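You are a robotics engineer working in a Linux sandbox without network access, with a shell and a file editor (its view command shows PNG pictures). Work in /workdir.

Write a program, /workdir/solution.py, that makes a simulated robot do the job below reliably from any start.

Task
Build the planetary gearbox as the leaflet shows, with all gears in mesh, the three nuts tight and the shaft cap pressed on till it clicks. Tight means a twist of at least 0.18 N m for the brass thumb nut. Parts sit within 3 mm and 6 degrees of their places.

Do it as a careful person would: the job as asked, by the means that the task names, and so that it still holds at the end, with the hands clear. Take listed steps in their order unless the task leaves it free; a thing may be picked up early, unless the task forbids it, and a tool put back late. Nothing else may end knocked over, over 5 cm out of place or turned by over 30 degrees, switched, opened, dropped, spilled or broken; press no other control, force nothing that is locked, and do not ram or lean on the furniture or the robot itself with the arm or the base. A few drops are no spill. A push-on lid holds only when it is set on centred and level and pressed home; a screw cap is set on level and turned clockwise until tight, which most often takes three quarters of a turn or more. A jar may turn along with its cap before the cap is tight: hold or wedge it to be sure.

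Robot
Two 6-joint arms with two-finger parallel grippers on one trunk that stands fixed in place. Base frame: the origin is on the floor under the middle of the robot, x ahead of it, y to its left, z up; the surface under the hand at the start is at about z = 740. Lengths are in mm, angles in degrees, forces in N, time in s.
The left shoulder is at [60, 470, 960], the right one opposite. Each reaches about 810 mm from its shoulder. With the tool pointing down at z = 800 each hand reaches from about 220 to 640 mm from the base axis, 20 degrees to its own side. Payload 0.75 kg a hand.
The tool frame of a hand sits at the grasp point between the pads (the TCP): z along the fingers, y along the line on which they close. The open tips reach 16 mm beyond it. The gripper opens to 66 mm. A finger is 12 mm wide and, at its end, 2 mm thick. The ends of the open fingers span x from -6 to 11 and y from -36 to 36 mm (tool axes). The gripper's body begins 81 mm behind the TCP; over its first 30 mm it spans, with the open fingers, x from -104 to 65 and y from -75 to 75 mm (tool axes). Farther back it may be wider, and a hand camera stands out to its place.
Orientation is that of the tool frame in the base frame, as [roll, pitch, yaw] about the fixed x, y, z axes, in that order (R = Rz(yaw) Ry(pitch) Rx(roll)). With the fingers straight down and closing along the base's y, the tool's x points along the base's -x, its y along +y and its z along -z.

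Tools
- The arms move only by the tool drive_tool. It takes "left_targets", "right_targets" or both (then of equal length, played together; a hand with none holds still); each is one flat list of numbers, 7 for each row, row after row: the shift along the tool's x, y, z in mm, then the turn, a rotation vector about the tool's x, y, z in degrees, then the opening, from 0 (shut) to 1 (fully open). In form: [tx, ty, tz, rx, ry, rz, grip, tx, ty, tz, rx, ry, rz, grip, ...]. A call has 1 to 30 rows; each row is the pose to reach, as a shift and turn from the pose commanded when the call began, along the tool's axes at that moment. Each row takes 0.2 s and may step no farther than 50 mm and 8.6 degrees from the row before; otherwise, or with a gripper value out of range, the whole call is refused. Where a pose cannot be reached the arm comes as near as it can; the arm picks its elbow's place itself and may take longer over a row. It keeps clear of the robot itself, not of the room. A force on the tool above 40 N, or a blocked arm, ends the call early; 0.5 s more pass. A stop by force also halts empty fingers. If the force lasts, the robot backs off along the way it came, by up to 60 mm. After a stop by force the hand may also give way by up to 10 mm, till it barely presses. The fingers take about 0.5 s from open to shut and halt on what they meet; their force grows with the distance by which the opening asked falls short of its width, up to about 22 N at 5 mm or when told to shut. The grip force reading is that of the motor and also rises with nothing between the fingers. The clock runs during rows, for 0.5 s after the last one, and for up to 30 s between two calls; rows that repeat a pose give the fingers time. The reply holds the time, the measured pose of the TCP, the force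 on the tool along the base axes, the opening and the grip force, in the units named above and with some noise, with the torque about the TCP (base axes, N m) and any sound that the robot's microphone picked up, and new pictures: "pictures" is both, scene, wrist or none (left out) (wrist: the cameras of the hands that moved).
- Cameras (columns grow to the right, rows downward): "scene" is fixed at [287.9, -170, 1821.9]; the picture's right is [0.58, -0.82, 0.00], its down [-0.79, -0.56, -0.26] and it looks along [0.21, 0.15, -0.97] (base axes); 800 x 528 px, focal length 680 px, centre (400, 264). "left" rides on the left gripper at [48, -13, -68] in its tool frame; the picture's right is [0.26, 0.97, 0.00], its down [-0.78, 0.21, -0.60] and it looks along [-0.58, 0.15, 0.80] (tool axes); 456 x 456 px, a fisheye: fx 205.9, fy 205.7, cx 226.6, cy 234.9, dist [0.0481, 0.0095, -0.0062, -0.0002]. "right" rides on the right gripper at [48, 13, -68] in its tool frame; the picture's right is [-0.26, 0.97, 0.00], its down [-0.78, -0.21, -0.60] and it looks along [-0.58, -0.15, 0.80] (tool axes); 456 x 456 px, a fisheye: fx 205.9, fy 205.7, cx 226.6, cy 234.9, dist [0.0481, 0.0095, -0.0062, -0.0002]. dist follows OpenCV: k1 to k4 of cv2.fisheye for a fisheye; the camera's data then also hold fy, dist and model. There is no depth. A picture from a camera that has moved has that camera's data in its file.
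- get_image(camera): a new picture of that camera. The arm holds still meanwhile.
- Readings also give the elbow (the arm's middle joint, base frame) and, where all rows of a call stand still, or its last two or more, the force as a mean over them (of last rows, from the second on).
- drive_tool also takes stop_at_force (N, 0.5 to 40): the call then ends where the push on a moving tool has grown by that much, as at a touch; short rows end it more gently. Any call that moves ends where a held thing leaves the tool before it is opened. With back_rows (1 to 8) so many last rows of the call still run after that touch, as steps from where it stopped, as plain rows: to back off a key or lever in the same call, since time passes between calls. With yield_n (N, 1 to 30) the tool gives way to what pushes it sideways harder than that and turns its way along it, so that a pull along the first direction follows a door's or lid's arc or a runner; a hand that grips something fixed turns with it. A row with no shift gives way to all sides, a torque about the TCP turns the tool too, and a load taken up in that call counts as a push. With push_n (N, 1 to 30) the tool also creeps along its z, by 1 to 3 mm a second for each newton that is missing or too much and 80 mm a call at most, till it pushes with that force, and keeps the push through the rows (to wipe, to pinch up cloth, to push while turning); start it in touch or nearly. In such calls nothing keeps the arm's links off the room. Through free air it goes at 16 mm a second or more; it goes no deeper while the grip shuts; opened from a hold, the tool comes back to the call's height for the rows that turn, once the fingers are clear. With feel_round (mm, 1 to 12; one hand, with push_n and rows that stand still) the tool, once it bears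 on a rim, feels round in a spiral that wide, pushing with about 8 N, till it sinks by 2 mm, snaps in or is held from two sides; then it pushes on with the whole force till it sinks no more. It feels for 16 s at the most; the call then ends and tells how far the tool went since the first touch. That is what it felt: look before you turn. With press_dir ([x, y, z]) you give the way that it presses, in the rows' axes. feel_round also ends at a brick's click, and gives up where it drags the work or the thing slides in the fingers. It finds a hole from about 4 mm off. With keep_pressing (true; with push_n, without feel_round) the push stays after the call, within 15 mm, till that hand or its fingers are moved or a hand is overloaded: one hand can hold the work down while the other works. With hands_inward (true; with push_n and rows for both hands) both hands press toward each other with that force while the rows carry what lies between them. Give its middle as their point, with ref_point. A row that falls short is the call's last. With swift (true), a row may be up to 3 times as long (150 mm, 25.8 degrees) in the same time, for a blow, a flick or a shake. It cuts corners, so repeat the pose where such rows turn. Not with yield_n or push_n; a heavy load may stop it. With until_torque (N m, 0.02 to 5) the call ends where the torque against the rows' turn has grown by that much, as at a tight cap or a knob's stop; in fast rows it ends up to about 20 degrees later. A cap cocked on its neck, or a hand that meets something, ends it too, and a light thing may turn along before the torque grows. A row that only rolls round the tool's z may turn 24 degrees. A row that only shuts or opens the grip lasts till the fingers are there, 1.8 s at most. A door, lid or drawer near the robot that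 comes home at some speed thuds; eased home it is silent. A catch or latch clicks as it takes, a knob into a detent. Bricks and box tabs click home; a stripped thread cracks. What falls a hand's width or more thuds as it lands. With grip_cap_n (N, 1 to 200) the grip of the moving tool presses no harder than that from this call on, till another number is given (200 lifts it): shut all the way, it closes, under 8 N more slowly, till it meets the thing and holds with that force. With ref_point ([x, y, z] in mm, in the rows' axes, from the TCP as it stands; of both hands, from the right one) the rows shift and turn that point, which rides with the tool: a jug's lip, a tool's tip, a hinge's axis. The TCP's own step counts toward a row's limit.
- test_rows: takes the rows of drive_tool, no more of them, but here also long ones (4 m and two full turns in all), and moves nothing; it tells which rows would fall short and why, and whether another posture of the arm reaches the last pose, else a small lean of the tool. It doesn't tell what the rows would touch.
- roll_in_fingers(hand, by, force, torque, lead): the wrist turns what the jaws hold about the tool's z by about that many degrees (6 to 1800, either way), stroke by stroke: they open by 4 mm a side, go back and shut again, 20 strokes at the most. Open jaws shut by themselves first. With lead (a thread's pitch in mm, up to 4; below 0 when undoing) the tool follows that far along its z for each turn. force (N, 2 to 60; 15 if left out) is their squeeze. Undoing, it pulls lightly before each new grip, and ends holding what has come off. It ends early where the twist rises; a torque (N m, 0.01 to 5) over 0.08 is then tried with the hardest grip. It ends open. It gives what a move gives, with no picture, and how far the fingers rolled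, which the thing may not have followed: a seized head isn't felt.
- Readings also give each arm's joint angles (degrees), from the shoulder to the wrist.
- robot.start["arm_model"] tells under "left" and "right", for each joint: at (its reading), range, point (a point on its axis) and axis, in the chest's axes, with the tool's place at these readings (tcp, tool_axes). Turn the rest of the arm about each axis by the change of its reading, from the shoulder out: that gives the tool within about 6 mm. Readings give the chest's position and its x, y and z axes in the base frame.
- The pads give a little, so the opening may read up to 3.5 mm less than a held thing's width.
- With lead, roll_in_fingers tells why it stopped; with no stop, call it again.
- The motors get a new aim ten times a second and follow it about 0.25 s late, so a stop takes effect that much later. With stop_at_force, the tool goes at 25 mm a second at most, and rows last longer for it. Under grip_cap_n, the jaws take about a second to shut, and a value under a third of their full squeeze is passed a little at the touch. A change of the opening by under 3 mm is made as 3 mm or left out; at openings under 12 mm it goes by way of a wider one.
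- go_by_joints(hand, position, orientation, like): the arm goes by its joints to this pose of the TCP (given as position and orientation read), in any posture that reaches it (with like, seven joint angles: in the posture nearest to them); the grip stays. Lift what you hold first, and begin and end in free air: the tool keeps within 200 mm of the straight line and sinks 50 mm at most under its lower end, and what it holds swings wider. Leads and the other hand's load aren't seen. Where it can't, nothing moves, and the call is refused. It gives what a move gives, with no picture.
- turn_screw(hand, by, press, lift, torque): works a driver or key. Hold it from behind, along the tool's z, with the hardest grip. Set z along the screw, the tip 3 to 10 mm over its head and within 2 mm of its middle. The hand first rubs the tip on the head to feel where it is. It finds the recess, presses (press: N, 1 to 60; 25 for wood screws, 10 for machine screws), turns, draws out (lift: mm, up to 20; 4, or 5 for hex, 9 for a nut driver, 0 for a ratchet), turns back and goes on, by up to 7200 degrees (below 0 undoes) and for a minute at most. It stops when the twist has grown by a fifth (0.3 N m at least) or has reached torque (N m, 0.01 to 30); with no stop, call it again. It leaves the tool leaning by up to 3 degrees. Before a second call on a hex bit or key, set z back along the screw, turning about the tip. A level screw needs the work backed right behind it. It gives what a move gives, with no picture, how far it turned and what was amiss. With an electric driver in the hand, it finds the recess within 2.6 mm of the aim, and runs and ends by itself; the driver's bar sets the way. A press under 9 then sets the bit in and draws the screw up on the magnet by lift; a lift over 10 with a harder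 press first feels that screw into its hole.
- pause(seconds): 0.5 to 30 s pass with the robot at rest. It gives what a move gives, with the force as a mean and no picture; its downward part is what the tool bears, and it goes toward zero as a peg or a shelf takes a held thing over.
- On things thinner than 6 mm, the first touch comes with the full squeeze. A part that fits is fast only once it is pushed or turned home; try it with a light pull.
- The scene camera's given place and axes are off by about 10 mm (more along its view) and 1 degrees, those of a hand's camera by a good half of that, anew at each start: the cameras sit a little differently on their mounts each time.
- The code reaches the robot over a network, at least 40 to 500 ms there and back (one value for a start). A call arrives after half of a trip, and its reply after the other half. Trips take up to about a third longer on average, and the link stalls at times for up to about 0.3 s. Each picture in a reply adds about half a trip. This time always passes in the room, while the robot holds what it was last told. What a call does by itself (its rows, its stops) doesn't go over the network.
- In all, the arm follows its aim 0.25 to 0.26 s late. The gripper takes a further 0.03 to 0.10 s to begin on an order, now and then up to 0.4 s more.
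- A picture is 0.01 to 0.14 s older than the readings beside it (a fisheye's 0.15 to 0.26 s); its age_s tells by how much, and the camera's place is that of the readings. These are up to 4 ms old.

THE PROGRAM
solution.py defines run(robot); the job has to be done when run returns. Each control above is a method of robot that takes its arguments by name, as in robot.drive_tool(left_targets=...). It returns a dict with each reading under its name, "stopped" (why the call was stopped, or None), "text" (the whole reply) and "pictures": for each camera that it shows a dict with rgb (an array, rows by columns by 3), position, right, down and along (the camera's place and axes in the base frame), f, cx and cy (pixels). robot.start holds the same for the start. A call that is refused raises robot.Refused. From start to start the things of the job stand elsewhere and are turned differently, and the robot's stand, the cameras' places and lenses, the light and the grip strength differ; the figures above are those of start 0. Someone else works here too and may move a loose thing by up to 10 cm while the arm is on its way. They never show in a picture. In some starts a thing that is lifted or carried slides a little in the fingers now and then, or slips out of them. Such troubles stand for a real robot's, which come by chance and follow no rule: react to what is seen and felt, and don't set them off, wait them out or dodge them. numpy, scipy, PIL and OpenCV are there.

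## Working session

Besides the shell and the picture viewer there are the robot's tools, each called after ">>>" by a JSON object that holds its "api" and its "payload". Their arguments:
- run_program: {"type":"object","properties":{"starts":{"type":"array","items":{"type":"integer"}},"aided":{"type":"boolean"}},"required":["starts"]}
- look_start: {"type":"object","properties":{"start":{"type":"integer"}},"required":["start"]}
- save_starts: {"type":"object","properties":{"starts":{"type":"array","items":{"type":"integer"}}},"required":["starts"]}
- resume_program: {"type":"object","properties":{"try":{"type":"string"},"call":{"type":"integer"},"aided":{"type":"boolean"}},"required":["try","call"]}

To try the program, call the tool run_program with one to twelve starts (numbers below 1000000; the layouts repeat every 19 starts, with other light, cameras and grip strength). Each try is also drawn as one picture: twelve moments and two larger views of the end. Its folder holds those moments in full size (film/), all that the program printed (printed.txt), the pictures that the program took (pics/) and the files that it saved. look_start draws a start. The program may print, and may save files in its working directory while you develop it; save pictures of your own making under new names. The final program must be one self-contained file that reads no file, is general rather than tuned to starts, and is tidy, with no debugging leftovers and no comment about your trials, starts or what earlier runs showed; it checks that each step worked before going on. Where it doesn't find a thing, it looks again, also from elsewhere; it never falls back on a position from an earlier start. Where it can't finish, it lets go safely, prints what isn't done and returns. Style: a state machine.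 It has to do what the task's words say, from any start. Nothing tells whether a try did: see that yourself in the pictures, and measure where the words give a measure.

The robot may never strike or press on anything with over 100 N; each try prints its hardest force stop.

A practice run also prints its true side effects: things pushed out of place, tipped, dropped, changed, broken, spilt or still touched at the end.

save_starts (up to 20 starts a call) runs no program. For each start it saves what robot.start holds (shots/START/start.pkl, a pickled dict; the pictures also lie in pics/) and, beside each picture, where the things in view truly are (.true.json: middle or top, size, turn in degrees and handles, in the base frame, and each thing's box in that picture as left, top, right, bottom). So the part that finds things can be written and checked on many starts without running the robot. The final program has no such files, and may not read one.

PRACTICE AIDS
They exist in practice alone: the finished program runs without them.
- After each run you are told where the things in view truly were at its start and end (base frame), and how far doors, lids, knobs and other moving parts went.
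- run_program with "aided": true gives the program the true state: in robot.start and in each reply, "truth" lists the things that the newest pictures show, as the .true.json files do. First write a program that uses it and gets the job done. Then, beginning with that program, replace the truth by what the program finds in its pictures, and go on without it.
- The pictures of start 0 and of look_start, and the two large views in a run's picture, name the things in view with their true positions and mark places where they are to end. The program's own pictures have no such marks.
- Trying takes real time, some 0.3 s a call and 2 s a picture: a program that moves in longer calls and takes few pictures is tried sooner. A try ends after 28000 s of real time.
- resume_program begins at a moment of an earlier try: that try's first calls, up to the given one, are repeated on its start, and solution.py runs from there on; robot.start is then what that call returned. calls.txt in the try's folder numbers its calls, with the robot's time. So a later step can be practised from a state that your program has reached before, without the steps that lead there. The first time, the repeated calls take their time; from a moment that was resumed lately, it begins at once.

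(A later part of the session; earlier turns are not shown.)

```bash
cd /workdir && cat src/f_survey.py src/g_work.py src/h_skills.py
```

```text
# --------------------------------------------------------------------------------------
# Finding loose parts by their colours, and measuring them by their edges
# --------------------------------------------------------------------------------------
class Look:
    """The inner and outer radius of a part's top face, and the run of tints that it takes on, with their spread."""

    def __init__(self, inner, outer, spread, *tints):
        self.inner, self.outer, self.spread = inner, outer, spread
        self.tints = np.float32(np.vstack([np.linspace(first, second, 5) for first, second in zip(tints, tints[1:])]))

    def likeness(self, tints):
        flat = tints.reshape(-1, 3).T
        apart = ((self.tints ** 2).sum(1)[:, None] - 2 * self.tints @ flat).min(0) + (flat ** 2).sum(0)
        return np.exp(-apart / self.spread ** 2).reshape(tints.shape[:-1])


LOOKS = {COVER: Look(9, 17, 0.13, (-0.11, 0.24, 0.01), (-0.11, 0.25, 0.14)),
         RING: Look(54, 63, 0.3, (0.65, 0.2, -0.2), (1.1, 0.2, -0.27)),
         CRANK: Look(7, 13, 0.35, (-0.8, -0.42, 0.06), (-1.5, -0.52, -0.05)),
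         SUN: Look(8, 17, 0.22, (0.05, -0.78, 0.03), (0.07, -1.25, 0.0)),
         PLANET: Look(6, 17, 0.3, (-0.6, 0.24, 0.06), (-1.35, 0.25, 0.0)),
         BEARING: Look(5.5, 10, 0.16, (-0.2, 0.47, -0.03), (-0.37, 0.72, -0.15)),
         CAP: Look(0, 8.0, 0.12, (0.27, -0.03, 0.02), (0.48, -0.55, -0.07), (0.48, -0.3, -0.2), (0.36, -0.2, -0.06)),
         NUT: Look(4.5, 12, 0.13, (0.1, -0.55, -0.08), (0.0, -0.35, 0.07), (-0.12, -0.12, 0.16), (-0.13, 0.22, 0.19)),
         DOWEL: Look(0, 3.5, 0.11, (-0.09, 0.21, -0.08), (-0.11, 0.26, 0.14))}
WORKTOP = Look(0, 0, 0.17, (0.0, 0.0, -0.25), (0.0, 0.0, 0.0), (0.07, -0.05, 0.08), (0.0, 0.03, 0.12))
SEARCH_STEP = 2.0


def mean_in(image, inner, outer):
    """At each point of a search grid, the mean between two radii."""
    apart = np.linalg.norm(level_grid(ORIGIN, SEARCH_STEP * np.ceil(outer / SEARCH_STEP), SEARCH_STEP), axis=-1)
    kernel = np.float32((apart >= inner) & (apart <= outer))
    return cv2.filter2D(image, -1, kernel / kernel.sum(), borderType=cv2.BORDER_CONSTANT)


def room_on(grid, drums):
    """How far each point of a search grid is from the nearest drum."""
    clear = np.ones(grid.shape[:2], np.uint8)
    for x, y, _, radius in drums:
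        middle = np.round(((x, y) - grid[0, 0, :2]) / SEARCH_STEP)
        cv2.circle(clear, (int(middle[0]), int(middle[1])), round(radius / SEARCH_STEP), 0, -1)
    return SEARCH_STEP * np.minimum(cv2.distanceTransform(clear, cv2.DIST_L2, 5), 200)


def views_of(grid, shots):
    """For each picture that shows some of a level grid: the picture, that window of the grid, its pixels and their weights."""
    for shot in shots:
        window = tuple(slice(*np.searchsorted(line, (middle - 300, middle + 300)))
                       for line, middle in ((grid[:, 0, 1], shot.eye[1]), (grid[0, :, 0], shot.eye[0])))
        if grid[window].size:
            pixels = shot.pixels(grid[window])
            nearness = np.exp(-(np.linalg.norm(grid[window] - shot.eye, axis=-1) / 240) ** 3)
            yield shot, window, pixels, np.float32(nearness * (sample(shot.free, pixels) > 3))


def sight(kind, shots, middle, reach, taken):
    """(score, rough frame) of what looks like this kind of part and lies clear of the taken drums, the best first."""
    look = LOOKS[kind]
    grid = level_grid(np.r_[middle[:2], BOARD + kind.depth], reach, SEARCH_STEP)
    total, weights = np.zeros(grid.shape[:2]), np.full(grid.shape[:2], 0.08)
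    room = room_on(grid, taken)
    for shot, window, pixels, nearness in views_of(grid, shots):
        seen, tints = np.float32(nearness > 0), sample(shot.tint, pixels)
        likeness = look.likeness(tints)
        strange = np.maximum(1.5 * likeness, (1 - WORKTOP.likeness(tints)) * (room[window] > 0))
        face, face_seen = (mean_in(image, look.inner, look.outer) for image in (likeness * seen, seen))
        around, around_seen = (mean_in(image, look.outer + 7, look.outer + 13) for image in (strange * seen, seen))
        score = face / (face_seen + 0.05) * np.clip(1 - around / (around_seen + 0.05), 0, 1)
        weight = face_seen ** 3 * cv2.dilate(nearness, np.ones((5, 5)))
        total[window] += weight * (score + cv2.dilate(score, np.ones((5, 5)))) / 2
        weights[window] += weight
    score = cv2.GaussianBlur(total / weights, (0, 0), 1.0) * ((room > min(look.outer, 6)) | (kind is RING))
    found = []
    while len(found) < 8 and score.max() > 0.12:
        place = grid[np.unravel_index(score.argmax(), score.shape)]
        share, frame = rough_frame(kind, shots, place)
        found.append((score.max() * share, frame))
        score[np.linalg.norm(grid - place, axis=-1) < 2 * look.outer + 6] = 0
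    return sorted(found, key=lambda pair: -pair[0])


def rough_frame(kind, shots, place):
    """A level frame at the place, turned so that the part's arms lie on its colour, and the share of them that does."""
    if kind.period < 60:
        return 1.0, pose(place)
    bulk = np.array(kind.shape.bulk)
    arms = bulk[(bulk[:, 2] == 0) & bulk[:, :2].any(1), :3]
    frames = [pose(place, about_z(angle)) for angle in np.arange(0.0, kind.period, 3.0)]
    points = np.array([apply(frame, arms) for frame in frames])
    weights = np.array([shot.sees(points) / length(shot.eye - place) ** 4 for shot in shots]) + 1e-16
    likeness = [LOOKS[kind].likeness(sample(shot.tint, shot.pixels(points))) for shot in shots]
    shares = ndimage.gaussian_filter1d(np.average(likeness, 0, weights).mean(1), 2.0, mode="wrap")
    return shares.max(), frames[shares.argmax()]


def roughness(shots, grid):
    """At each point of a search grid on the board, how much the pictures show there besides bare worktop."""
    total, weights = np.full(grid.shape[:2], 0.05), np.full(grid.shape[:2], 0.05)
    for shot, window, pixels, nearness in views_of(grid, shots):
        soft = cv2.GaussianBlur(shot.tint, (0, 0), 0.9) * np.float32((2.0, 2.0, 3.3))
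        lines = np.linalg.norm(soft - cv2.GaussianBlur(soft, (0, 0), 2.2), axis=-1) / 0.035
        rough = np.maximum(sample(lines, pixels), 2 - 3 * WORKTOP.likeness(sample(shot.tint, pixels)))
        weight = cv2.erode(nearness, np.ones((5, 5))) ** 2
        total[window] += weight * mean_in(np.clip(rough, 0, 2), 0, 5)
        weights[window] += weight
    return total / weights


RESTING_TILTS = {PLANET: (16,), RING: (7,), BEARING: (18,), NUT: (18, 36), CAP: (28, 90)}


def best_fit(shots, kind, starts, others, play=5.0, reaches=(6, 4, 3, 2, 1.5)):
    """The fit from these starting poses that matches the most edges."""
    tilt = 0.01 if kind is DOWEL else play
    spread = tilt, tilt, 5, play, play, play
    return max((fit_shape(shots, kind.shape, frame, spread, reaches, others) for frame in starts), key=lambda fit: fit.count)


def tooth_phases(kind, frame):
    return [spun(frame, angle) for angle in (np.arange(3) * kind.period / 3 if 0 < kind.period < 60 else [0.0])]


def measure(kind, shots, rough, others):
    """A loose part's pose from close views, the last of them from above, however it is tilted."""
    ray = (shots[-1].eye - rough[:3, 3]) / (shots[-1].eye - rough[:3, 3])[2]
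    fit = best_fit(shots, kind, [frame for rise in (-7, 0, 6) for frame in tooth_phases(kind, shifted(rough, rise * ray))], others)
    if fit.share < 0.8 and kind in RESTING_TILTS:
        starts = [frame for tilt in RESTING_TILTS[kind] for axis in toward(np.arange(0.0, 360.0, 60 if tilt < 30 else 30))
                  for rise in (-6, 1) for frame in tooth_phases(kind, pose(
                      rough[:3, 3] + (rise - kind.depth / 3) * ray, turn(tilt * axis) @ rough[:3, :3]) @ pose(kind.depth / 3 * UP))]
        fit = max(fit, best_fit(shots, kind, starts, others), key=lambda fit: fit.count)
    fit = best_fit(shots, kind, tooth_phases(kind, fit.frame), others, reaches=(3, 2, 1.5))
    level = fit_shape(shots, kind.shape, levelled(fit.frame), (0.01, 0.01, 5, 4, 4, 4), (3, 2, 1.5), others)
    return level if lean_of(fit.frame) < (1.5 if kind.radius > 50 else 5.5) and level.count > 0.85 * fit.count else fit


# --------------------------------------------------------------------------------------
# Calibration: each arm learns its true geometry from its own fingers and from the base
# --------------------------------------------------------------------------------------
CALIBRATION_VIEWS = ((40, 130, 20, 40), (150, 110, 15, 50), (30, 110, 55, 45), (110, 190, 60, 20), (60, 95, 15, 30), (0, 80, 25, 42))


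def calibrate(hand, attempt):
    """Tie the hand to the frame of the base as it stands; raise Trouble if that fails."""
    hand.shoulder, hand.offsets, hand.mount, hand.sightings = hand.given_shoulder, np.zeros(6), hand.given_mount, []
    shots = []
    for gap in (66, 33, 10):
        hand.opening = gap
        spot = np.array([470, hand.sign * (60 + 2.5 * gap), 0]) + 70 * min(attempt, 1) * toward(140.0 * attempt)
        shots.append(hand.move(hand.view_pose(spot, 960), pace=45, look=True))
    hand.fingers = fit_mount(shots, hand.given_mount)
    hand.mount, hand.opening = hand.fingers.frame, FULL_GAP
    found = [(fit, shot) for shot in shots for fit in [find_base(hand.locate(shot), DISC_LEVEL)] if fit]
    note(hand.side, 'mount', twist_between(hand.given_mount, hand.mount), hand.fingers.share, [(f.count, round(f.share, 2)) for f, _ in found])  # dev
    if not found or hand.fingers.share < 0.4:
        raise Trouble(f"the {hand.side} camera does not see the base and its own fingers")
    fit, shot = max(found, key=lambda pair: pair[0].count)
    to_work = inverse(pose(np.r_[fit.frame[:2, 3], DISC_LEVEL], about_z(yaw_of(fit.frame))))
    hand.shoulder, fit.frame = to_work @ hand.shoulder, to_work @ fit.frame
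    miss = hand.learn(hand.locate(shot), fit)
    for back, height, swing, lean in CALIBRATION_VIEWS:
        place = -back * toward(hand.bearing_to(ORIGIN) - hand.sign * swing)
        shot = hand.move(hand.view_pose(place, height, swing, lean), pace=45, look=True)
        fit = fit_shape([shot], BASE_SHAPE, np.eye(4), (3, 3, 3, 15, 15, 15), (14, 10, 7, 4, 2.5, 1.5, 1.5))
        if fit.share < 0.6:
            shot = hand.shot()
            fit = find_base(shot, 0.0)
        if fit:
            miss = hand.learn(shot, fit)
            note('   ', twist_between(np.eye(4), fit.frame), fit.share, fit.count, miss)  # dev
        if miss > 6:
            break
    note('offsets', hand.offsets, 'shoulder', twist_between(np.eye(4), hand.shoulder))  # dev
    if miss > 6 or len(hand.sightings) < 6:
        raise Trouble(f"the {hand.side} camera's views of the base do not agree")


# --------------------------------------------------------------------------------------
# What is known of the worktop: the base, the parts and the free places
# --------------------------------------------------------------------------------------
SURVEY_SPOTS = ((-40, 60), (-170, 60), (-170, 230), (-150, 400), (-30, 420), (-40, 240), (80, 400), (80, 230), (70, 70))


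class Work:
    def __init__(self):
        self.base, self.parts = np.eye(4), []
        self.grid = self.bare = None
        self.pegs = self.decoys = NO_DRUMS

    def drums(self, but=None):
        return np.vstack([placed_bulk(BASE_SHAPE, self.base)] + [part.drums for part in self.parts if part is not but])

    def solids(self, but=None):
        return placed_solids(BASE_SHAPE, self.base) + [solid for part in self.parts if part is not but
                                                       for solid in placed_solids(part.kind.shape, part.frame)]

    def seated(self, kind):
        return [part for part in self.parts if part.kind is kind and part.seat]

    def loose(self, kind):
        return [part for part in self.parts if part.kind is kind and not part.seat]

    def take_stock(self, shots):
        """Find all parts that are not yet seated, the pegs beside them and the bare patches."""
        self.parts = [part for part in self.parts if part.seat]
        for kind in LOOKS:
            missing = sum(seat.kind is kind for seat in SEATS) - len(self.seated(kind))
            if missing:
                found = sight(kind, shots, self.base[:3, 3], 540, np.vstack([self.drums(), self.decoys]))
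                self.parts += [Part(kind, frame) for _, frame in found[:missing]]
                note(kind.name, *['%.2f@%d,%d' % (score, *frame[:2, 3]) for score, frame in found[:missing + 1]])  # dev
        self.grid = level_grid(np.r_[self.base[:2, 3], BOARD], 540, SEARCH_STEP)
        rough = roughness(shots, self.grid)
        self.bare = rough < max(0.66, 1.6 * np.median(rough[rough < 0.9]))
        room = room_on(self.grid, self.drums())
        pegs = self.grid[::2, ::2][((ndimage.distance_transform_edt(~self.bare) * SEARCH_STEP > 6.5) & (room > 7) & (room < 45))[::2, ::2]]
        self.pegs = np.c_[pegs[:, :2], np.tile((2.0, 2.0), (len(pegs), 1))]

    def rests(self, part, hands):
        """Poses in which the part can be laid down on a bare patch, those that suit both arms first."""
        room = np.float32(np.minimum(ndimage.distance_transform_edt(self.bare) * SEARCH_STEP + 3, room_on(self.grid, self.drums(part))))
        spots, spot_room = self.grid[::5, ::5].reshape(-1, 3), room[::5, ::5].ravel()
        reach = np.max([np.linalg.norm(spots - hand.shoulder[:3, 3], axis=1) for hand in hands], 0)
        merit = np.minimum(spot_room, 45) - np.maximum(reach, 640) / 3 - np.linalg.norm(spots - self.base[:3, 3], axis=1) / 8
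        merit[(spot_room < min(part.kind.radius, 20) + 8) | (np.linalg.norm(spots - self.base[:3, 3], axis=1) > 230)] = -np.inf
        for _ in range(14):
            if np.isfinite(merit.max()):
                spot = spots[merit.argmax()]
                merit[np.linalg.norm(spots - spot, axis=1) < 45] = -np.inf
                for frames in resting_poses(part, spot):
                    drums = Part(part.kind, frames[0]).drums
                    if (sample(room, (drums[:, :2] - self.grid[0, 0, :2]) / SEARCH_STEP) > drums[:, 3] + 6).all():
                        yield frames

    def seat_frames(self, seat):
        """Where a part meets its seat as things stand now, and where it comes to rest; both at the height of rest."""
        rest = self.base @ pose(seat.place + seat.top * UP)
        pins = [part for part in self.parts if part.seat and part.kind in (DOWEL, SUN) and length(part.seat.place - seat.place) < 1]
        if seat.kind is PLANET:
            sun = self.seated(SUN)[0]
            rest = pose(rest[:3, 3], about_z(2 * heading(pins[0].place - sun.place) - yaw_of(sun.frame) + 190))
        elif seat.kind is RING:
            sides = np.array([heading(planet.place - rest[:3, 3]) for planet in self.seated(PLANET)])
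            phases = sides + (wrap(np.array([yaw_of(planet.frame) for planet in self.seated(PLANET)]) - sides, 20) + 10) / 3
            rest = pose(rest[:3, 3], about_z(np.angle(np.exp(54j * np.radians(phases)).sum(), deg=True) / 54))
        elif seat.kind is COVER:
            rest = spun(rest, 60)
        on_pin = pins and seat.kind not in (RING, COVER)
        return pose(np.r_[pins[0].place[:2], rest[2, 3]], rest[:3, :3]) if on_pin else rest, rest

    def goals(self, seat):
        """All poses in which a part may be let go at its seat."""
        frame = raised(self.seat_frames(seat)[1], seat.free + 2 * (seat.kind in (BEARING, PLANET)))
        return turned_goals(frame, 10 if seat.kind is CRANK else seat.kind.period)

    def move_base(self, frame):
        for part in self.parts:
            if part.seat:
                part.frame = frame @ inverse(self.base) @ part.frame
        self.base = frame

    def anchor(self, shot, but=None, reaches=(10, 7, 4, 2.5, 1.5, 1.5)):
        """Refit the base, with all that sits on it, to a picture; return whether it was seen."""
        covers = [cover for cover in self.seated(COVER) if cover is not but]
        shape = base_shape(True, range(len(self.seated(DOWEL)), 3), not self.seated(SUN), not self.seated(RING), not covers)
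        for cover in covers:
            shape.join(COVER.shape, inverse(self.base) @ cover.frame)
        level = pose(np.r_[self.base[:2, 3], 0], about_z(yaw_of(self.base)))
        fit = fit_shape([shot], shape, self.base, (0.3, 0.3, 2, 3, 3, 2), reaches, self.solids(), level)
        shot.marks.append((shape, fit.frame, self.solids()))  # dev
        note('  base', twist_between(np.eye(4), fit.frame), fit.share, fit.count)  # dev
        if fit.share > 0.4 and fit.count > 40:
            self.move_base(fit.frame)
        return fit.share > 0.4 and fit.count > 40

    def follow(self, shots):
        """Refit the seated dowels and gears, which lean and turn a little in their seats."""
        for part in self.parts:
            if part.seat and part.kind in ((SUN,) if self.seated(COVER) else (DOWEL, SUN, PLANET)):
                others = self.solids(part)
                fit = max((fit_shape(shots, part.kind.shape, frame, (0.01, 0.01, 4, 1.5, 1.5, 0.01), others=others)
                           for frame in tooth_phases(part.kind, part.frame)), key=lambda fit: fit.count)
                note('  seated', part.kind.name, twist_between(part.frame, fit.frame)[2:5], fit.share, fit.count)  # dev
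                if fit.share > 0.4 and fit.count > 15:
                    part.frame = fit.frame
                shots[-1].marks.append((part.kind.shape, part.frame, others))  # dev


# --------------------------------------------------------------------------------------
# Handwork: feeling a part into its seat, and running a nut down
# --------------------------------------------------------------------------------------
NUT_SEATED, NUT_TORQUE, THREAD_PITCH = 57.4, 0.18, 1.0


def feel_in(hand, foot, mouth, bottom, seat):
    """Ease the foot of a held part down through the mouth to the bottom, stirring it where it sticks.

    owed is how far the arm has been sent down without sinking. Return how far above the bottom the foot stays.
    """
    owed, stalls, waits, lowest = 0.0, 0, 5, np.inf
    log = []  # dev
    for _ in range(60):
        here = apply(hand.tool, foot)
        rise = here[2] - bottom[2]
        miss = (bottom + (mouth - bottom) * np.clip((rise - seat.rim + 8) / 5, 0, 1) - here)[:2]
        if rise < lowest - 1:
            lowest, stalls = rise, 0
        near, astray = rise < seat.rim + 1.2, length(miss) > 0.5
        log.append('%.1f(%.1f %.1f)' % (rise, *miss))  # dev
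        if rise <= seat.free or owed > 14 or stalls >= (2 if rise < seat.free + 1.5 else 5):
            break
        if rise > seat.rim + 2.8:
            down = float(np.clip((rise - seat.rim - 2) / 2, 1.3, 4))
            hand.glide(foot, np.r_[0.5 * miss, -down])
        elif rise > seat.rim + 0.3 and astray and waits:
            down, waits = 0.0, waits - 1
            hand.glide(foot, np.r_[0.5 * miss, 0], 0.6 * (-1) ** waits)
        elif owed < 2.8 or not near:
            down = 1.6 if rise > seat.rim - 2 else float(np.clip(rise - seat.free + 0.4, 1.3, 2.6))
            hand.glide(foot, np.r_[0.5 * astray * miss, -down])
        else:
            down, stalls = 0.8 * bool(stalls), stalls + 1
            hand.jiggle(foot, np.r_[0.8 * miss, -down if down else 1.0], 0.8 + 0.35 * stalls, seat.roll, 100.0 * stalls)
            log.append('J')  # dev
        sunk = here[2] - apply(hand.tool, foot)[2]
        owed = max(0.0, owed + down - sunk)
        if not near and rise - sunk < seat.rim + 1.2:
            owed = min(owed, 1.0)
    note('  lowered to %.1f owed %.1f:' % (rise, owed), *log[3:])  # dev
    return rise


def touch(hand, tool, drums):
    """Bring the shut fingers down on what lies at the corner of this pose."""
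    hand.opening = 3.0
    hand.travel(raised(tool, 30), drums)
    hand.move(raised(tool, 12), pace=12)
    above = hand.settle(CORNER, apply(tool, CORNER) + 2 * UP, 6.0)
    note('  touched', above, hand.lift)  # dev
    if abs(above) > 5:
        raise Trouble("the fingers do not rest where they should")


class Strokes:
    """Swings of a hand about a nut. The arm's errors at both ends of the swing are learned and made up for."""

    def __init__(self, hand, top, lean, first, last):
        self.hand, self.top, self.lean, self.first, self.last = hand, top, lean, first, last
        self.start_bias, self.drift, self.idle_drift = np.zeros(3), np.zeros(3), np.zeros(3)

    def tools(self, count=5):
        return [shifted(nut_tool(self.top, self.first + share * (self.last - self.first), self.lean), self.start_bias + share * self.drift)
                for share in np.linspace(0, 1, count)]

    def error(self, azimuth):
        return apply(self.hand.tool, CORNER) - apply(nut_tool(self.top, azimuth, self.lean), CORNER)

    def rehearse(self):
        """Swing with open fingers till both ends are met well; return whether they are."""
        for _ in range(8):
            self.hand.sweep(self.tools(), STROKE_GAP + 2)
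            at_end = self.error(self.last)
            self.drift = self.idle_drift = self.drift - 0.7 * at_end
            self.hand.sweep(self.tools()[::-1], STROKE_GAP + 2)
            at_start = self.error(self.first)
            self.start_bias, self.drift = self.start_bias - 0.8 * at_start, self.drift + 0.8 * at_start
            note('  dry', at_start, at_end, self.start_bias, self.drift)  # dev
            if max(length(at_start), length(at_end)) < 2:
                break
        self.idle_drift = self.drift
        return max(length(at_start), length(at_end)) < 3.5

    def turn(self, rows=4, look=False, **options):
        """Grip, turn, open and swing back. Return the twist at the end of the turn and, with look, a picture."""
        at_start = self.error(self.first)
        self.hand.sweep(self.tools(rows + 1), 0.0, **options)
        at_end, twist, gap = self.error(self.last), self.hand.twist, self.hand.gap
        self.start_bias = self.start_bias - 0.4 * at_start
        self.drift = np.clip(self.drift - 0.2 * (at_end - at_start), self.idle_drift - 2, self.idle_drift + 2)
        note('  stroke', at_start.round(1), at_end.round(1), gap, twist, self.hand.partner.lift)  # dev
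        shot = self.hand.sweep(self.tools()[::-1], STROKE_GAP - 3, look)
        if gap < 20:
            raise Trouble("the fingers missed the nut")
        return twist, shot
```

```bash
cd /workdir && cat src/z_run.py
```

```text
# --------------------------------------------------------------------------------------
# The state machine. Each state does one step, checks it and returns the next state.
# --------------------------------------------------------------------------------------
SETBACKS_PER_SEAT = 14


class Job:
    def __init__(self, robot):
        self.robot, self.work = robot, Work()
        self.hands = [Hand(robot, "left"), Hand(robot, "right")]
        self.hands[0].partner, self.hands[1].partner = self.hands[::-1]
        self.step = self.setbacks = self.pecks = 0
        self.part = self.carry = self.hand = None
        self.calibrated, self.doubts = False, []

    @property
    def seat(self):
        return SEATS[self.step]

    @property
    def first_turn(self):
        return FIRST_TURN * (self.seat.kind is NUT)

    @property
    def load(self):
        return apply(self.carry.held, self.part.kind.outline)

    def run(self, state):
        while state:
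            note('==', state.__name__, self.step, self.hand and self.hand.side, 't', self.hands[0].reply['t'])  # dev
            dev_hook(self, state)  # dev
            try:
                state = state()
            except (Trouble, self.robot.Refused) as trouble:
                state = self.setback(trouble, self.recover)

    def setback(self, reason, state):
        """Count something that went wrong; go on with this state unless it has been too much."""
        print(f"{self.seat.kind.name}: {reason}")
        note('!!', reason)  # dev
        self.setbacks += 1
        return state if self.setbacks <= SETBACKS_PER_SEAT else self.give_up if self.setbacks <= SETBACKS_PER_SEAT + 3 else self.report

    # ----- helpers

    def use(self, hand):
        """Make this the working hand, with the other one out of its way."""
        self.hand = hand
        self.park(hand.partner)

    def park(self, hand):
        if length(hand.tool[:3, 3] - hand.park_pose()[:3, 3]) > 40:
            hand.travel(hand.park_pose(), self.work.drums())

    def plan(self, part, relay=True):
        work = self.work
        for drums in (np.vstack([work.drums(part), work.pegs]), work.drums(part)):
            carry = plan_carry(self.hands, part, work.goals(self.seat), drums, self.first_turn, work.rests(part, self.hands) if relay else ())
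            if carry and carry.cost < NO_WAY_COST:
                break
        return carry

    def views(self, place, side, at_base=False):
        """Three close pictures of a place with open fingers, the last from straight above."""
        hand, shots = self.hand, []
        hand.opening = FULL_GAP
        tool = hand.view_pose(place, place[2] + 36, -20.0 * side * hand.sign * -1)
        ahead = ahead_of(tool)
        for shift in (22 * UP - 55 * ahead, 10 * UP - 20 * ahead + 40 * side * np.cross(UP, ahead), ORIGIN):
            shots.append(hand.peek(hand.within_reach(shifted(tool, shift)), self.work.drums()))
            if at_base:
                before = self.work.base
                self.work.anchor(shots[-1], self.part)
                for shot in shots[:-1]:
                    shot.locate(self.work.base @ inverse(before) @ shot.camera, shot.mount)
        return shots

    def see_held(self, shot):
        """Refit where the part sits in the fingers; return whether it was seen there."""
        kind, frame, tool = self.part.kind, shot.tool @ self.carry.held, shot.tool
        spread = (0.01, 0.01, 4, 2, 2, 0.1) if kind is DOWEL else (4, 4, 4, 2, 2, 1)
        fit = fit_shape([shot], kind.shape, frame, spread)
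        if fit.share < 0.7:
            corner = tool @ pose(CORNER)
            starts = [start for pivot in ((0,) if kind is DOWEL else (0, -9, 9)) for slide in (0, -4, 4)
                      for start in tooth_phases(kind, corner @ pose(axes=about_y(pivot)) @ inverse(corner) @ shifted(frame, slide * ahead_of(tool)))]
            other = max((fit_shape([shot], kind.shape, start, spread, (6, 4, 2.5, 1.5, 1.5)) for start in starts), key=lambda fit: fit.count)
            fit = other if other.count > 1.15 * fit.count else fit
        if fit.share > 0.4:
            self.carry.held = inverse(tool) @ fit.frame
        self.part.frame = tool @ self.carry.held
        shot.marks.append((kind.shape, fit.frame))  # dev
        note('  in hand', twist_between(np.eye(4), self.carry.hold.tool @ self.carry.held), fit.share, fit.count)  # dev
        return fit.share > 0.4

    def holding(self):
        return self.carry is not None and self.carry.hand.opening == 0 and -6 < self.carry.hand.gap - self.carry.hold.width < 3.5

    def let_go(self):
        hand = self.hand
        hand.relax()
        self.part.frame = hand.tool @ self.carry.held
        hand.grip(self.carry.hold.width + LEAVING_ROOM)
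        self.carry = None
        hand.move(raised(hand.tool, 10), hand.lifted(hand.tool, 25), pace=10)

    # ----- states

    def calibrate(self):
        for hand in self.hands:
            hand.move(hand.park_pose(), pace=45)
        for hand in self.hands:
            calibrate(hand, self.setbacks)
            hand.move(raised(hand.tool, 60), hand.park_pose(), pace=45)
        left, right = (hand.from_robot((500, 0, 750)) for hand in self.hands)
        if length((left - right)[:2]) > 45:
            raise Trouble("the two cameras place the base differently")
        self.calibrated = True
        return self.survey

    def survey(self):
        """Look over the whole worktop and list the loose parts."""
        shots, work = [], self.work
        for hand in self.hands:
            self.use(hand)
            hand.opening = FULL_GAP
            for x, y in SURVEY_SPOTS:
                place = work.base[:3, 3] + about_z(yaw_of(hand.shoulder)) @ (x, hand.sign * y, 0) + 12 * self.setbacks * toward(110.0 * self.setbacks)
                shots.append(hand.peek(hand.view_pose(place, 125), work.drums()))
        work.take_stock(shots)
        return self.choose

    def choose(self):
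        """Pick the loose part that is handiest for the next seat."""
        parts = self.work.loose(self.seat.kind)
        if not parts:
            return self.setback("none is in sight", self.survey)
        carries = [self.plan(part, relay=False) for part in parts]
        self.part = parts[np.argmin([(carry.cost if carry else NO_WAY_COST) + length(part.place) / 100 for part, carry in zip(parts, carries)])]
        return self.locate

    def locate(self):
        """Measure the part from close by, with the hand that is to take it."""
        part, work = self.part, self.work
        carry = self.plan(part)
        hand = carry.hand if carry else min(self.hands, key=lambda hand: length(part.place - hand.shoulder[:3, 3]))
        self.use(hand)
        swing = wrap(heading((part.frame @ carry.hold.tool)[:, 2]) - hand.bearing_to(part.place)) if carry else -hand.sign
        shots = self.views(part.place, 1 if swing > 0 else -1)
        taken = np.vstack([work.drums(part)[on_disc(part, work):], work.decoys])
        found = sight(part.kind, shots, part.middle, 130, taken)
        if not found:
            return self.setback("it is not where it was", self.search)
        rough = max(found, key=lambda pair: pair[0] - length((pair[1][:3, 3] - part.middle)[:2]) / 250)[1]
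        if length((rough[:3, 3] - part.middle)[:2]) > 22:
            part.frame = rough
            return self.setback("it has been moved", self.locate)
        fit = measure(part.kind, shots, shifted(rough, max(0, part.place[2] - rough[2, 3] - 8) * UP), work.solids(part))
        for shot in shots:  # dev
            shot.marks.append((part.kind.shape, fit.frame))  # dev
        note('  measured', fit.frame[:3, 3], 'lean', lean_of(fit.frame), 'yaw', yaw_of(fit.frame), fit.share, fit.count)  # dev
        if fit.share < 0.45:
            return self.setback("its edges do not show clearly", self.search)
        part.frame = fit.frame
        self.carry = self.plan(part)
        if self.carry is None:
            return self.setback("neither hand can take it", self.search)
        if self.carry.hand is not hand and carry and carry.hand is not self.carry.hand and self.pecks < 2:
            self.pecks += 1
            return self.locate
        return self.take

    def search(self):
        """Look round the place where the part was last known, from higher up."""
        hand, part, work = self.hand, self.part, self.work
        hand.opening, self.carry = FULL_GAP, None
        shots = [hand.peek(hand.view_pose(part.place + 70 * toward(hand.bearing_to(part.place) + angle + 25 * self.setbacks), 140), work.drums(part))
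                 for angle in (180, 70, -70)]
        found = sight(part.kind, shots, part.place, 220, np.vstack([work.drums(part)[1:], work.decoys]))
        note('  search', *['%.2f@%d,%d' % (score, *frame[:2, 3]) for score, frame in found[:3]])  # dev
        if found and found[0][0] > 0.22 and self.setbacks % 4:
            part.frame = found[0][1]
            return self.locate
        return self.survey

    def take(self):
        part, carry, work = self.part, self.carry, self.work
        self.use(carry.hand)
        hand, kind = self.hand, part.kind
        note('  carry', hand.side, carry.cost, 'relay' * carry.relay, carry.goal[:3, 3].round(), 'lean', carry.hold.lean, 'width', carry.hold.width,  # dev
             hand.joints_for(part.frame @ carry.hold.tool).round(), hand.joints_for(carry.goal @ carry.hold.tool).round())  # dev
        hand.opening = min(FULL_GAP, carry.hold.width + TAKING_ROOM)
        top = part.drums[:, 2].max() - apply(part.frame @ carry.hold.tool, CORNER)[2]
        for rise in (min(top, 40) + 14, 12):
            goal = raised(part.frame @ carry.hold.tool, rise)
            shot = hand.travel(goal, work.drums(), look=True) if rise > 12 else hand.move(goal, pace=12, look=True)
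            fit = fit_shape([shot], kind.shape, part.frame, (0.01, 0.01, 2, 2, 2, 0.3), others=work.solids(part))
            shot.marks.append((kind.shape, fit.frame))  # dev
            note('  near', twist_between(part.frame, fit.frame)[2:], fit.share, fit.count)  # dev
            if fit.share < 0.35:
                self.carry = None
                return self.setback("it is not between the fingers", self.locate)
            part.frame = fit.frame
        above = hand.settle(CORNER, apply(part.frame @ carry.hold.tool, CORNER))
        if above > 3.5:
            raise Trouble("the fingers do not get down beside it")
        hand.grip(0)
        carry.held = inverse(hand.tool) @ part.frame
        carry.held[1, 3] -= apply(carry.held, carry.hold.point)[1]
        note('  gripped', above, hand.gap)  # dev
        if not self.holding():
            raise Trouble("the fingers have not got it")
        hand.move(raised(hand.tool, 8), hand.lifted(hand.tool, 25), pace=8)
        self.see_held(hand.move(hand.lifted(hand.tool, 15), look=True))
        if not self.holding():
            raise Trouble("it has slipped out of the fingers")
        self.pecks = 0
        return self.lay_down if carry.relay else self.hover

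    def lay_down(self):
        """Stand the part on a bare patch, to take it again with another hold or the other hand."""
        hand, carry, part = self.hand, self.carry, self.part
        self.see_held(hand.travel(raised(carry.goal @ inverse(carry.held), 30), self.work.drums(part), self.load, look=True))
        tool = carry.goal @ inverse(carry.held)
        hand.move(raised(tool, 12), pace=12)
        foot = apply(carry.held, -part.kind.depth / 2 * UP)
        above = hand.settle(foot, apply(tool, foot), BOARD - TABLE + 5)
        note('  laid', above)  # dev
        self.let_go()
        self.setbacks += 1
        return self.locate if self.setbacks <= SETBACKS_PER_SEAT else self.give_up

    def put_aside(self):
        """Find a place for a part that sits badly in the fingers."""
        hand, carry, drums = self.hand, self.carry, self.work.drums(self.part)
        ways = [way_to_leave(hand, inverse(carry.held), carry.hold.width, frames, drums, hand.side_of_wrist)
                for frames in self.work.rests(self.part, self.hands)]
        ways = [way for way in ways if way[1] is not None]
        if not ways:
            raise Trouble("there is no place to lay it down")
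        carry.goal, carry.relay = min(ways, key=lambda way: way[0])[1], True
        return self.lay_down

    def hover(self):
        """Bring the part over its seat, and measure both."""
        hand, carry, part, seat, work = self.hand, self.carry, self.part, self.seat, self.work
        goal = way_to_leave(hand, inverse(carry.held), carry.hold.width, work.goals(seat), work.drums(part), hand.side_of_wrist, self.first_turn)[1]
        if goal is None:
            return self.setback("it cannot be seated as it is held", self.put_aside)
        carry.goal = goal
        tool = self.over_seat(seat.rim + 22)
        shot = hand.peek(shifted(tool, -min(28, part.kind.radius + 12) * ahead_of(tool)), work.drums(part), self.load)
        self.see_held(shot)
        if not work.anchor(shot):
            return self.setback("the base is not where it was", self.find_base)
        work.follow([shot])
        high = max(seat.rim + 18, (hand.tool @ carry.held)[2, 3] - work.seat_frames(seat)[1][2, 3])
        hand.move(*(self.over_seat(rise) for rise in (high, (high + seat.rim + 18) / 2, seat.rim + 18)), pace=12)
        shot = hand.move(self.over_seat(seat.rim + 7), pace=10, look=True)
        self.see_held(shot)
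        work.anchor(shot, reaches=(6, 4, 2.5, 1.5, 1.5))
        return self.insert

    def over_seat(self, rise):
        """The tool's pose that holds the part so high over its seat, turned about as planned."""
        mouth = self.work.seat_frames(self.seat)[0]
        period = 10 if self.part.kind is CRANK else self.part.kind.period or 0.5
        angle = yaw_of(self.carry.goal) - yaw_of(mouth)
        return raised(spun(mouth, angle - wrap(angle, period)), rise) @ inverse(self.carry.held)

    def find_base(self):
        hand, work = self.hand, self.work
        place = work.base[:3, 3] + 60 * toward(hand.bearing_to(ORIGIN) + 180 + 50 * self.setbacks)
        shot = hand.peek(hand.view_pose(place, 190), work.drums(self.part), self.load)
        if not work.anchor(shot):
            middle, before = find_disc(shot, 0.0), work.base
            for angle in (0, -8, 8, -16, 16, -24, 24) if middle is not None else ():
                work.move_base(pose(np.r_[middle[:2], 0], about_z(yaw_of(before) + angle)))
                if work.anchor(shot):
                    break
            else:
                work.move_base(before)
        return self.hover

    def insert(self):
        hand, carry, part, seat, work = self.hand, self.carry, self.part, self.seat, self.work
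        mouth, bottom = (apply(frame, -part.kind.depth * UP) for frame in work.seat_frames(seat))
        aside = 0.7 * (self.pecks > 1) * toward(110.0 * self.pecks)
        foot = apply(carry.held, -part.kind.depth * UP)
        rise = feel_in(hand, foot, mouth + aside, bottom, seat)
        if not self.holding():
            raise Trouble("it has slipped out of the fingers")
        if rise > seat.entered:
            hand.relax()
            hand.move(raised(hand.tool, 8), pace=8)
            self.pecks += 1
            if self.pecks % 5:
                return self.hover
            return self.setback("it does not go in", self.put_aside)
        if self.first_turn:
            axis = pose(apply(hand.tool, foot))
            hand.sweep([spun(axis, -angle) @ inverse(axis) @ hand.tool for angle in np.linspace(0, self.first_turn, 7)], 0.0)
        self.let_go()
        return self.check

    def check(self):
        """See that the part which was let go sits where it should."""
        part, seat, work, kind = self.part, self.seat, self.work, self.part.kind
        yaw = yaw_of(part.frame)
        shots = self.views(part.place, -self.hand.side_of_wrist, at_base=True)
        mouth, rest = work.seat_frames(seat)
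        starts = [start for rise in np.arange(0, seat.rim + 3, 5.0) for start in tooth_phases(kind, pose(mouth[:3, 3] + rise * UP, about_z(yaw)))]
        fit = best_fit(shots, kind, starts, work.solids(part), 3.0, (5, 3, 2, 1.5, 1.5))
        off = apply(inverse(rest), fit.frame[:3, 3])
        for shot in shots:  # dev
            shot.marks.append((kind.shape, fit.frame, work.solids(part)))  # dev
        note('  result', off, 'lean', lean_of(fit.frame), 'yaw', yaw_of(fit.frame), fit.share, fit.count)  # dev
        if fit.share < 0.4:
            return self.setback("it is not in its seat", self.search)
        part.frame = fit.frame
        if length(off[:2]) > 3.3 or abs(off[2]) > 2.6 or lean_of(fit.frame) > (9 if kind.radius < 15 else 5):
            self.carry = self.plan(part)
            return self.setback("it does not sit right", self.take if self.carry else self.locate)
        part.seat, part.frame = seat, pose(fit.frame[:3, 3], work.base[:3, :3] @ about_z(yaw_of(fit.frame) - yaw_of(work.base)))
        work.follow(shots)
        return self.tighten if kind is NUT else self.press_cap if kind is CAP else self.advance

    def advance(self):
        self.step, self.setbacks, self.pecks, self.part = self.step + 1, 0, 0, None
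        return self.choose if self.step < len(SEATS) else self.finish

    def tighten(self):
        """One hand presses on the rim of the base while the other runs the nut down and tightens it."""
        part, work = self.part, self.work
        drums = work.drums(part)
        plans = []
        for hand in self.hands:
            cost, *swing = plan_strokes(hand, np.r_[part.place[:2], NUT_SEATED], drums)
            if np.isfinite(cost):
                swept = np.vstack([gripper_hull(tool, STROKE_GAP) for tool in Strokes(hand, part.place, *swing).tools()])
                rim = [apply(work.base, 76 * toward(angle)) for angle in np.arange(0.0, 360.0, 10.0) if abs(wrap(angle, 120)) < 35]
                hold_cost, hold = plan_touch(hand.partner, rim, work.drums()[1:], swept)
                plans.append((cost + hold_cost / 2, hand, swing, hold))
        cost, hand, swing, hold = min(plans, key=lambda plan: plan[0], default=(np.inf,) * 4)
        if not np.isfinite(cost):
            raise Trouble("the hands cannot both get at the base")
        note('  strokes', hand.side, cost, swing[0], swing[1] - swing[2], hand.joints_for(nut_tool(part.place, swing[1], swing[0])).round(),  # dev
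             'holder', apply(hold, CORNER).round(), hand.partner.joints_for(hold).round())  # dev
        self.use(hand)
        hand.opening = STROKE_GAP + 2
        strokes = Strokes(hand, part.place.copy(), *swing)
        self.see_nut(hand.peek(raised(strokes.tools()[0], 25), work.drums()), strokes)
        touch(hand.partner, hold, work.drums())
        hand.partner.press(CORNER, 12.0)
        self.see_nut(hand.move(raised(strokes.tools()[0], 12), pace=12, look=True), strokes)
        hand.settle(CORNER, apply(strokes.tools()[0], CORNER))
        if not strokes.rehearse():
            raise Trouble("the hand does not swing evenly about it")
        rise = self.run_down(strokes)
        for _ in range(12):
            strokes.turn(28)
        tight = self.is_tight(strokes)
        hand.grip(STROKE_GAP)
        for each in self.hands:
            each.relax()
            each.move(raised(each.tool, 10), each.lifted(each.tool, 30), pace=12)
        note('  tightened', rise, tight)  # dev
        if rise > 1.5:
            return self.setback("it has not run down", self.tighten)
        if not tight and self.pecks < 12:
            self.pecks += 10
            return self.tighten
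        if not tight:
            self.doubts.append(f"the twist on nut {len(work.seated(NUT))} was not felt to reach {NUT_TORQUE} N m")
        return self.advance

    def see_nut(self, shot, strokes):
        """Refit the nut on its stud; return how high above its seat it is."""
        fit = fit_shape([shot], NUT.shape, pose(strokes.top), (0.01, 0.01, 0.01, 3, 3, 1.5), (7, 4, 2.5, 1.5))
        shot.marks.append((NUT.shape, fit.frame))  # dev
        note('  nut', fit.frame[:3, 3], fit.share, fit.count)  # dev
        if fit.share < 0.4:
            raise Trouble("it is not seen on its stud")
        self.part.frame, strokes.top = fit.frame, fit.frame[:3, 3].copy()
        return strokes.top[2] - NUT_SEATED

    def run_down(self, strokes):
        """Turn the nut till the twist rises or it must have reached the cover; return how high above its seat it is."""
        span, twists = strokes.first - strokes.last, []
        rise = strokes.top[2] - NUT_SEATED
        for count in range(int((max(rise, 0) + 2.5) / THREAD_PITCH * 360 / span)):
            twist, shot = strokes.turn(look=count % 4 == 3)
            twists.append(twist)
            if shot:
                rise = self.see_nut(shot, strokes)
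                if rise < 1.5 and len(twists) > 10 and min(twists[-3:]) > np.median(twists[:-3]) + 0.05:
                    break
        return rise

    def is_tight(self, strokes):
        """Whether a slow turn is stopped by the twist that the task asks for."""
        for _ in range(3):
            try:
                strokes.turn(28, until_torque=NUT_TORQUE)
            except Trouble as stop:
                note('  stop', stop)  # dev
                if "torque" not in str(stop):
                    raise
                return True
        return False

    def press_cap(self):
        """Press on the cap with shut fingers, harder and harder, till it clicks."""
        part, work = self.part, self.work
        if not self.clicked():
            plans = [(*plan_touch(hand, [part.place], work.drums(part)), hand) for hand in self.hands]
            _, tool, hand = min(plans, key=lambda plan: plan[0] + 2 * (plan[2] is not self.hand))
            self.use(hand)
            touch(hand, tool, work.drums())
            for force in range(6, 27, 4):
                hand.press(CORNER, force)
                note('  pressed', force, hand.lift, hand.heard)  # dev
                if self.clicked():
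                    break
            hand.relax()
            hand.move(hand.lifted(hand.tool, 25), pace=12)
        if self.clicked():
            return self.advance
        part.seat = None
        return self.setback("it has not clicked", self.check)

    def clicked(self):
        return any(sound in hand.heard for hand in self.hands for sound in ("snap", "click"))

    def recover(self):
        """After a stop: lift both hands clear, and go on from what they hold."""
        holding = self.holding()
        for hand in self.hands:
            if hand.tool[2, 3] < 120 or not self.calibrated:
                if hand is self.hand and not holding:
                    hand.grip(max(hand.opening, hand.gap + LEAVING_ROOM))
                hand.move(raised(hand.tool, 8), hand.lifted(hand.tool, 35), pace=12)
        if not self.calibrated:
            return self.calibrate
        if holding:
            self.see_held(self.hand.grip(0, look=True))
            return self.put_aside if self.carry.relay else self.hover
        if self.part is None:
            return self.survey
        if self.part.seat:
            return self.tighten if self.part.kind is NUT else self.press_cap
        if self.carry:
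            self.part.frame, self.carry = pose(np.r_[self.hand.tool[:2, 3], BOARD + self.part.kind.depth]), None
        return self.search

    def give_up(self):
        """Lay down what is held, and take the hands away."""
        if self.holding():
            self.put_aside()()
        return self.finish

    def finish(self):
        for hand in self.hands:
            self.park(hand)
        return self.report

    def report(self):
        for seat in SEATS[self.step:]:
            print(f"Not done: the {seat.kind.name} at {np.round(seat.place[:2]).tolist()} on the base")
        for doubt in self.doubts:
            print("Unsure:", doubt)
        if self.step == len(SEATS):
            print("The gearbox is built.")


def on_disc(part, work):
    return int(length((part.place - work.base[:3, 3])[:2]) < DISC_RADIUS + 5)


def run(robot):
    job = Job(robot)
    job.run(job.calibrate)
```

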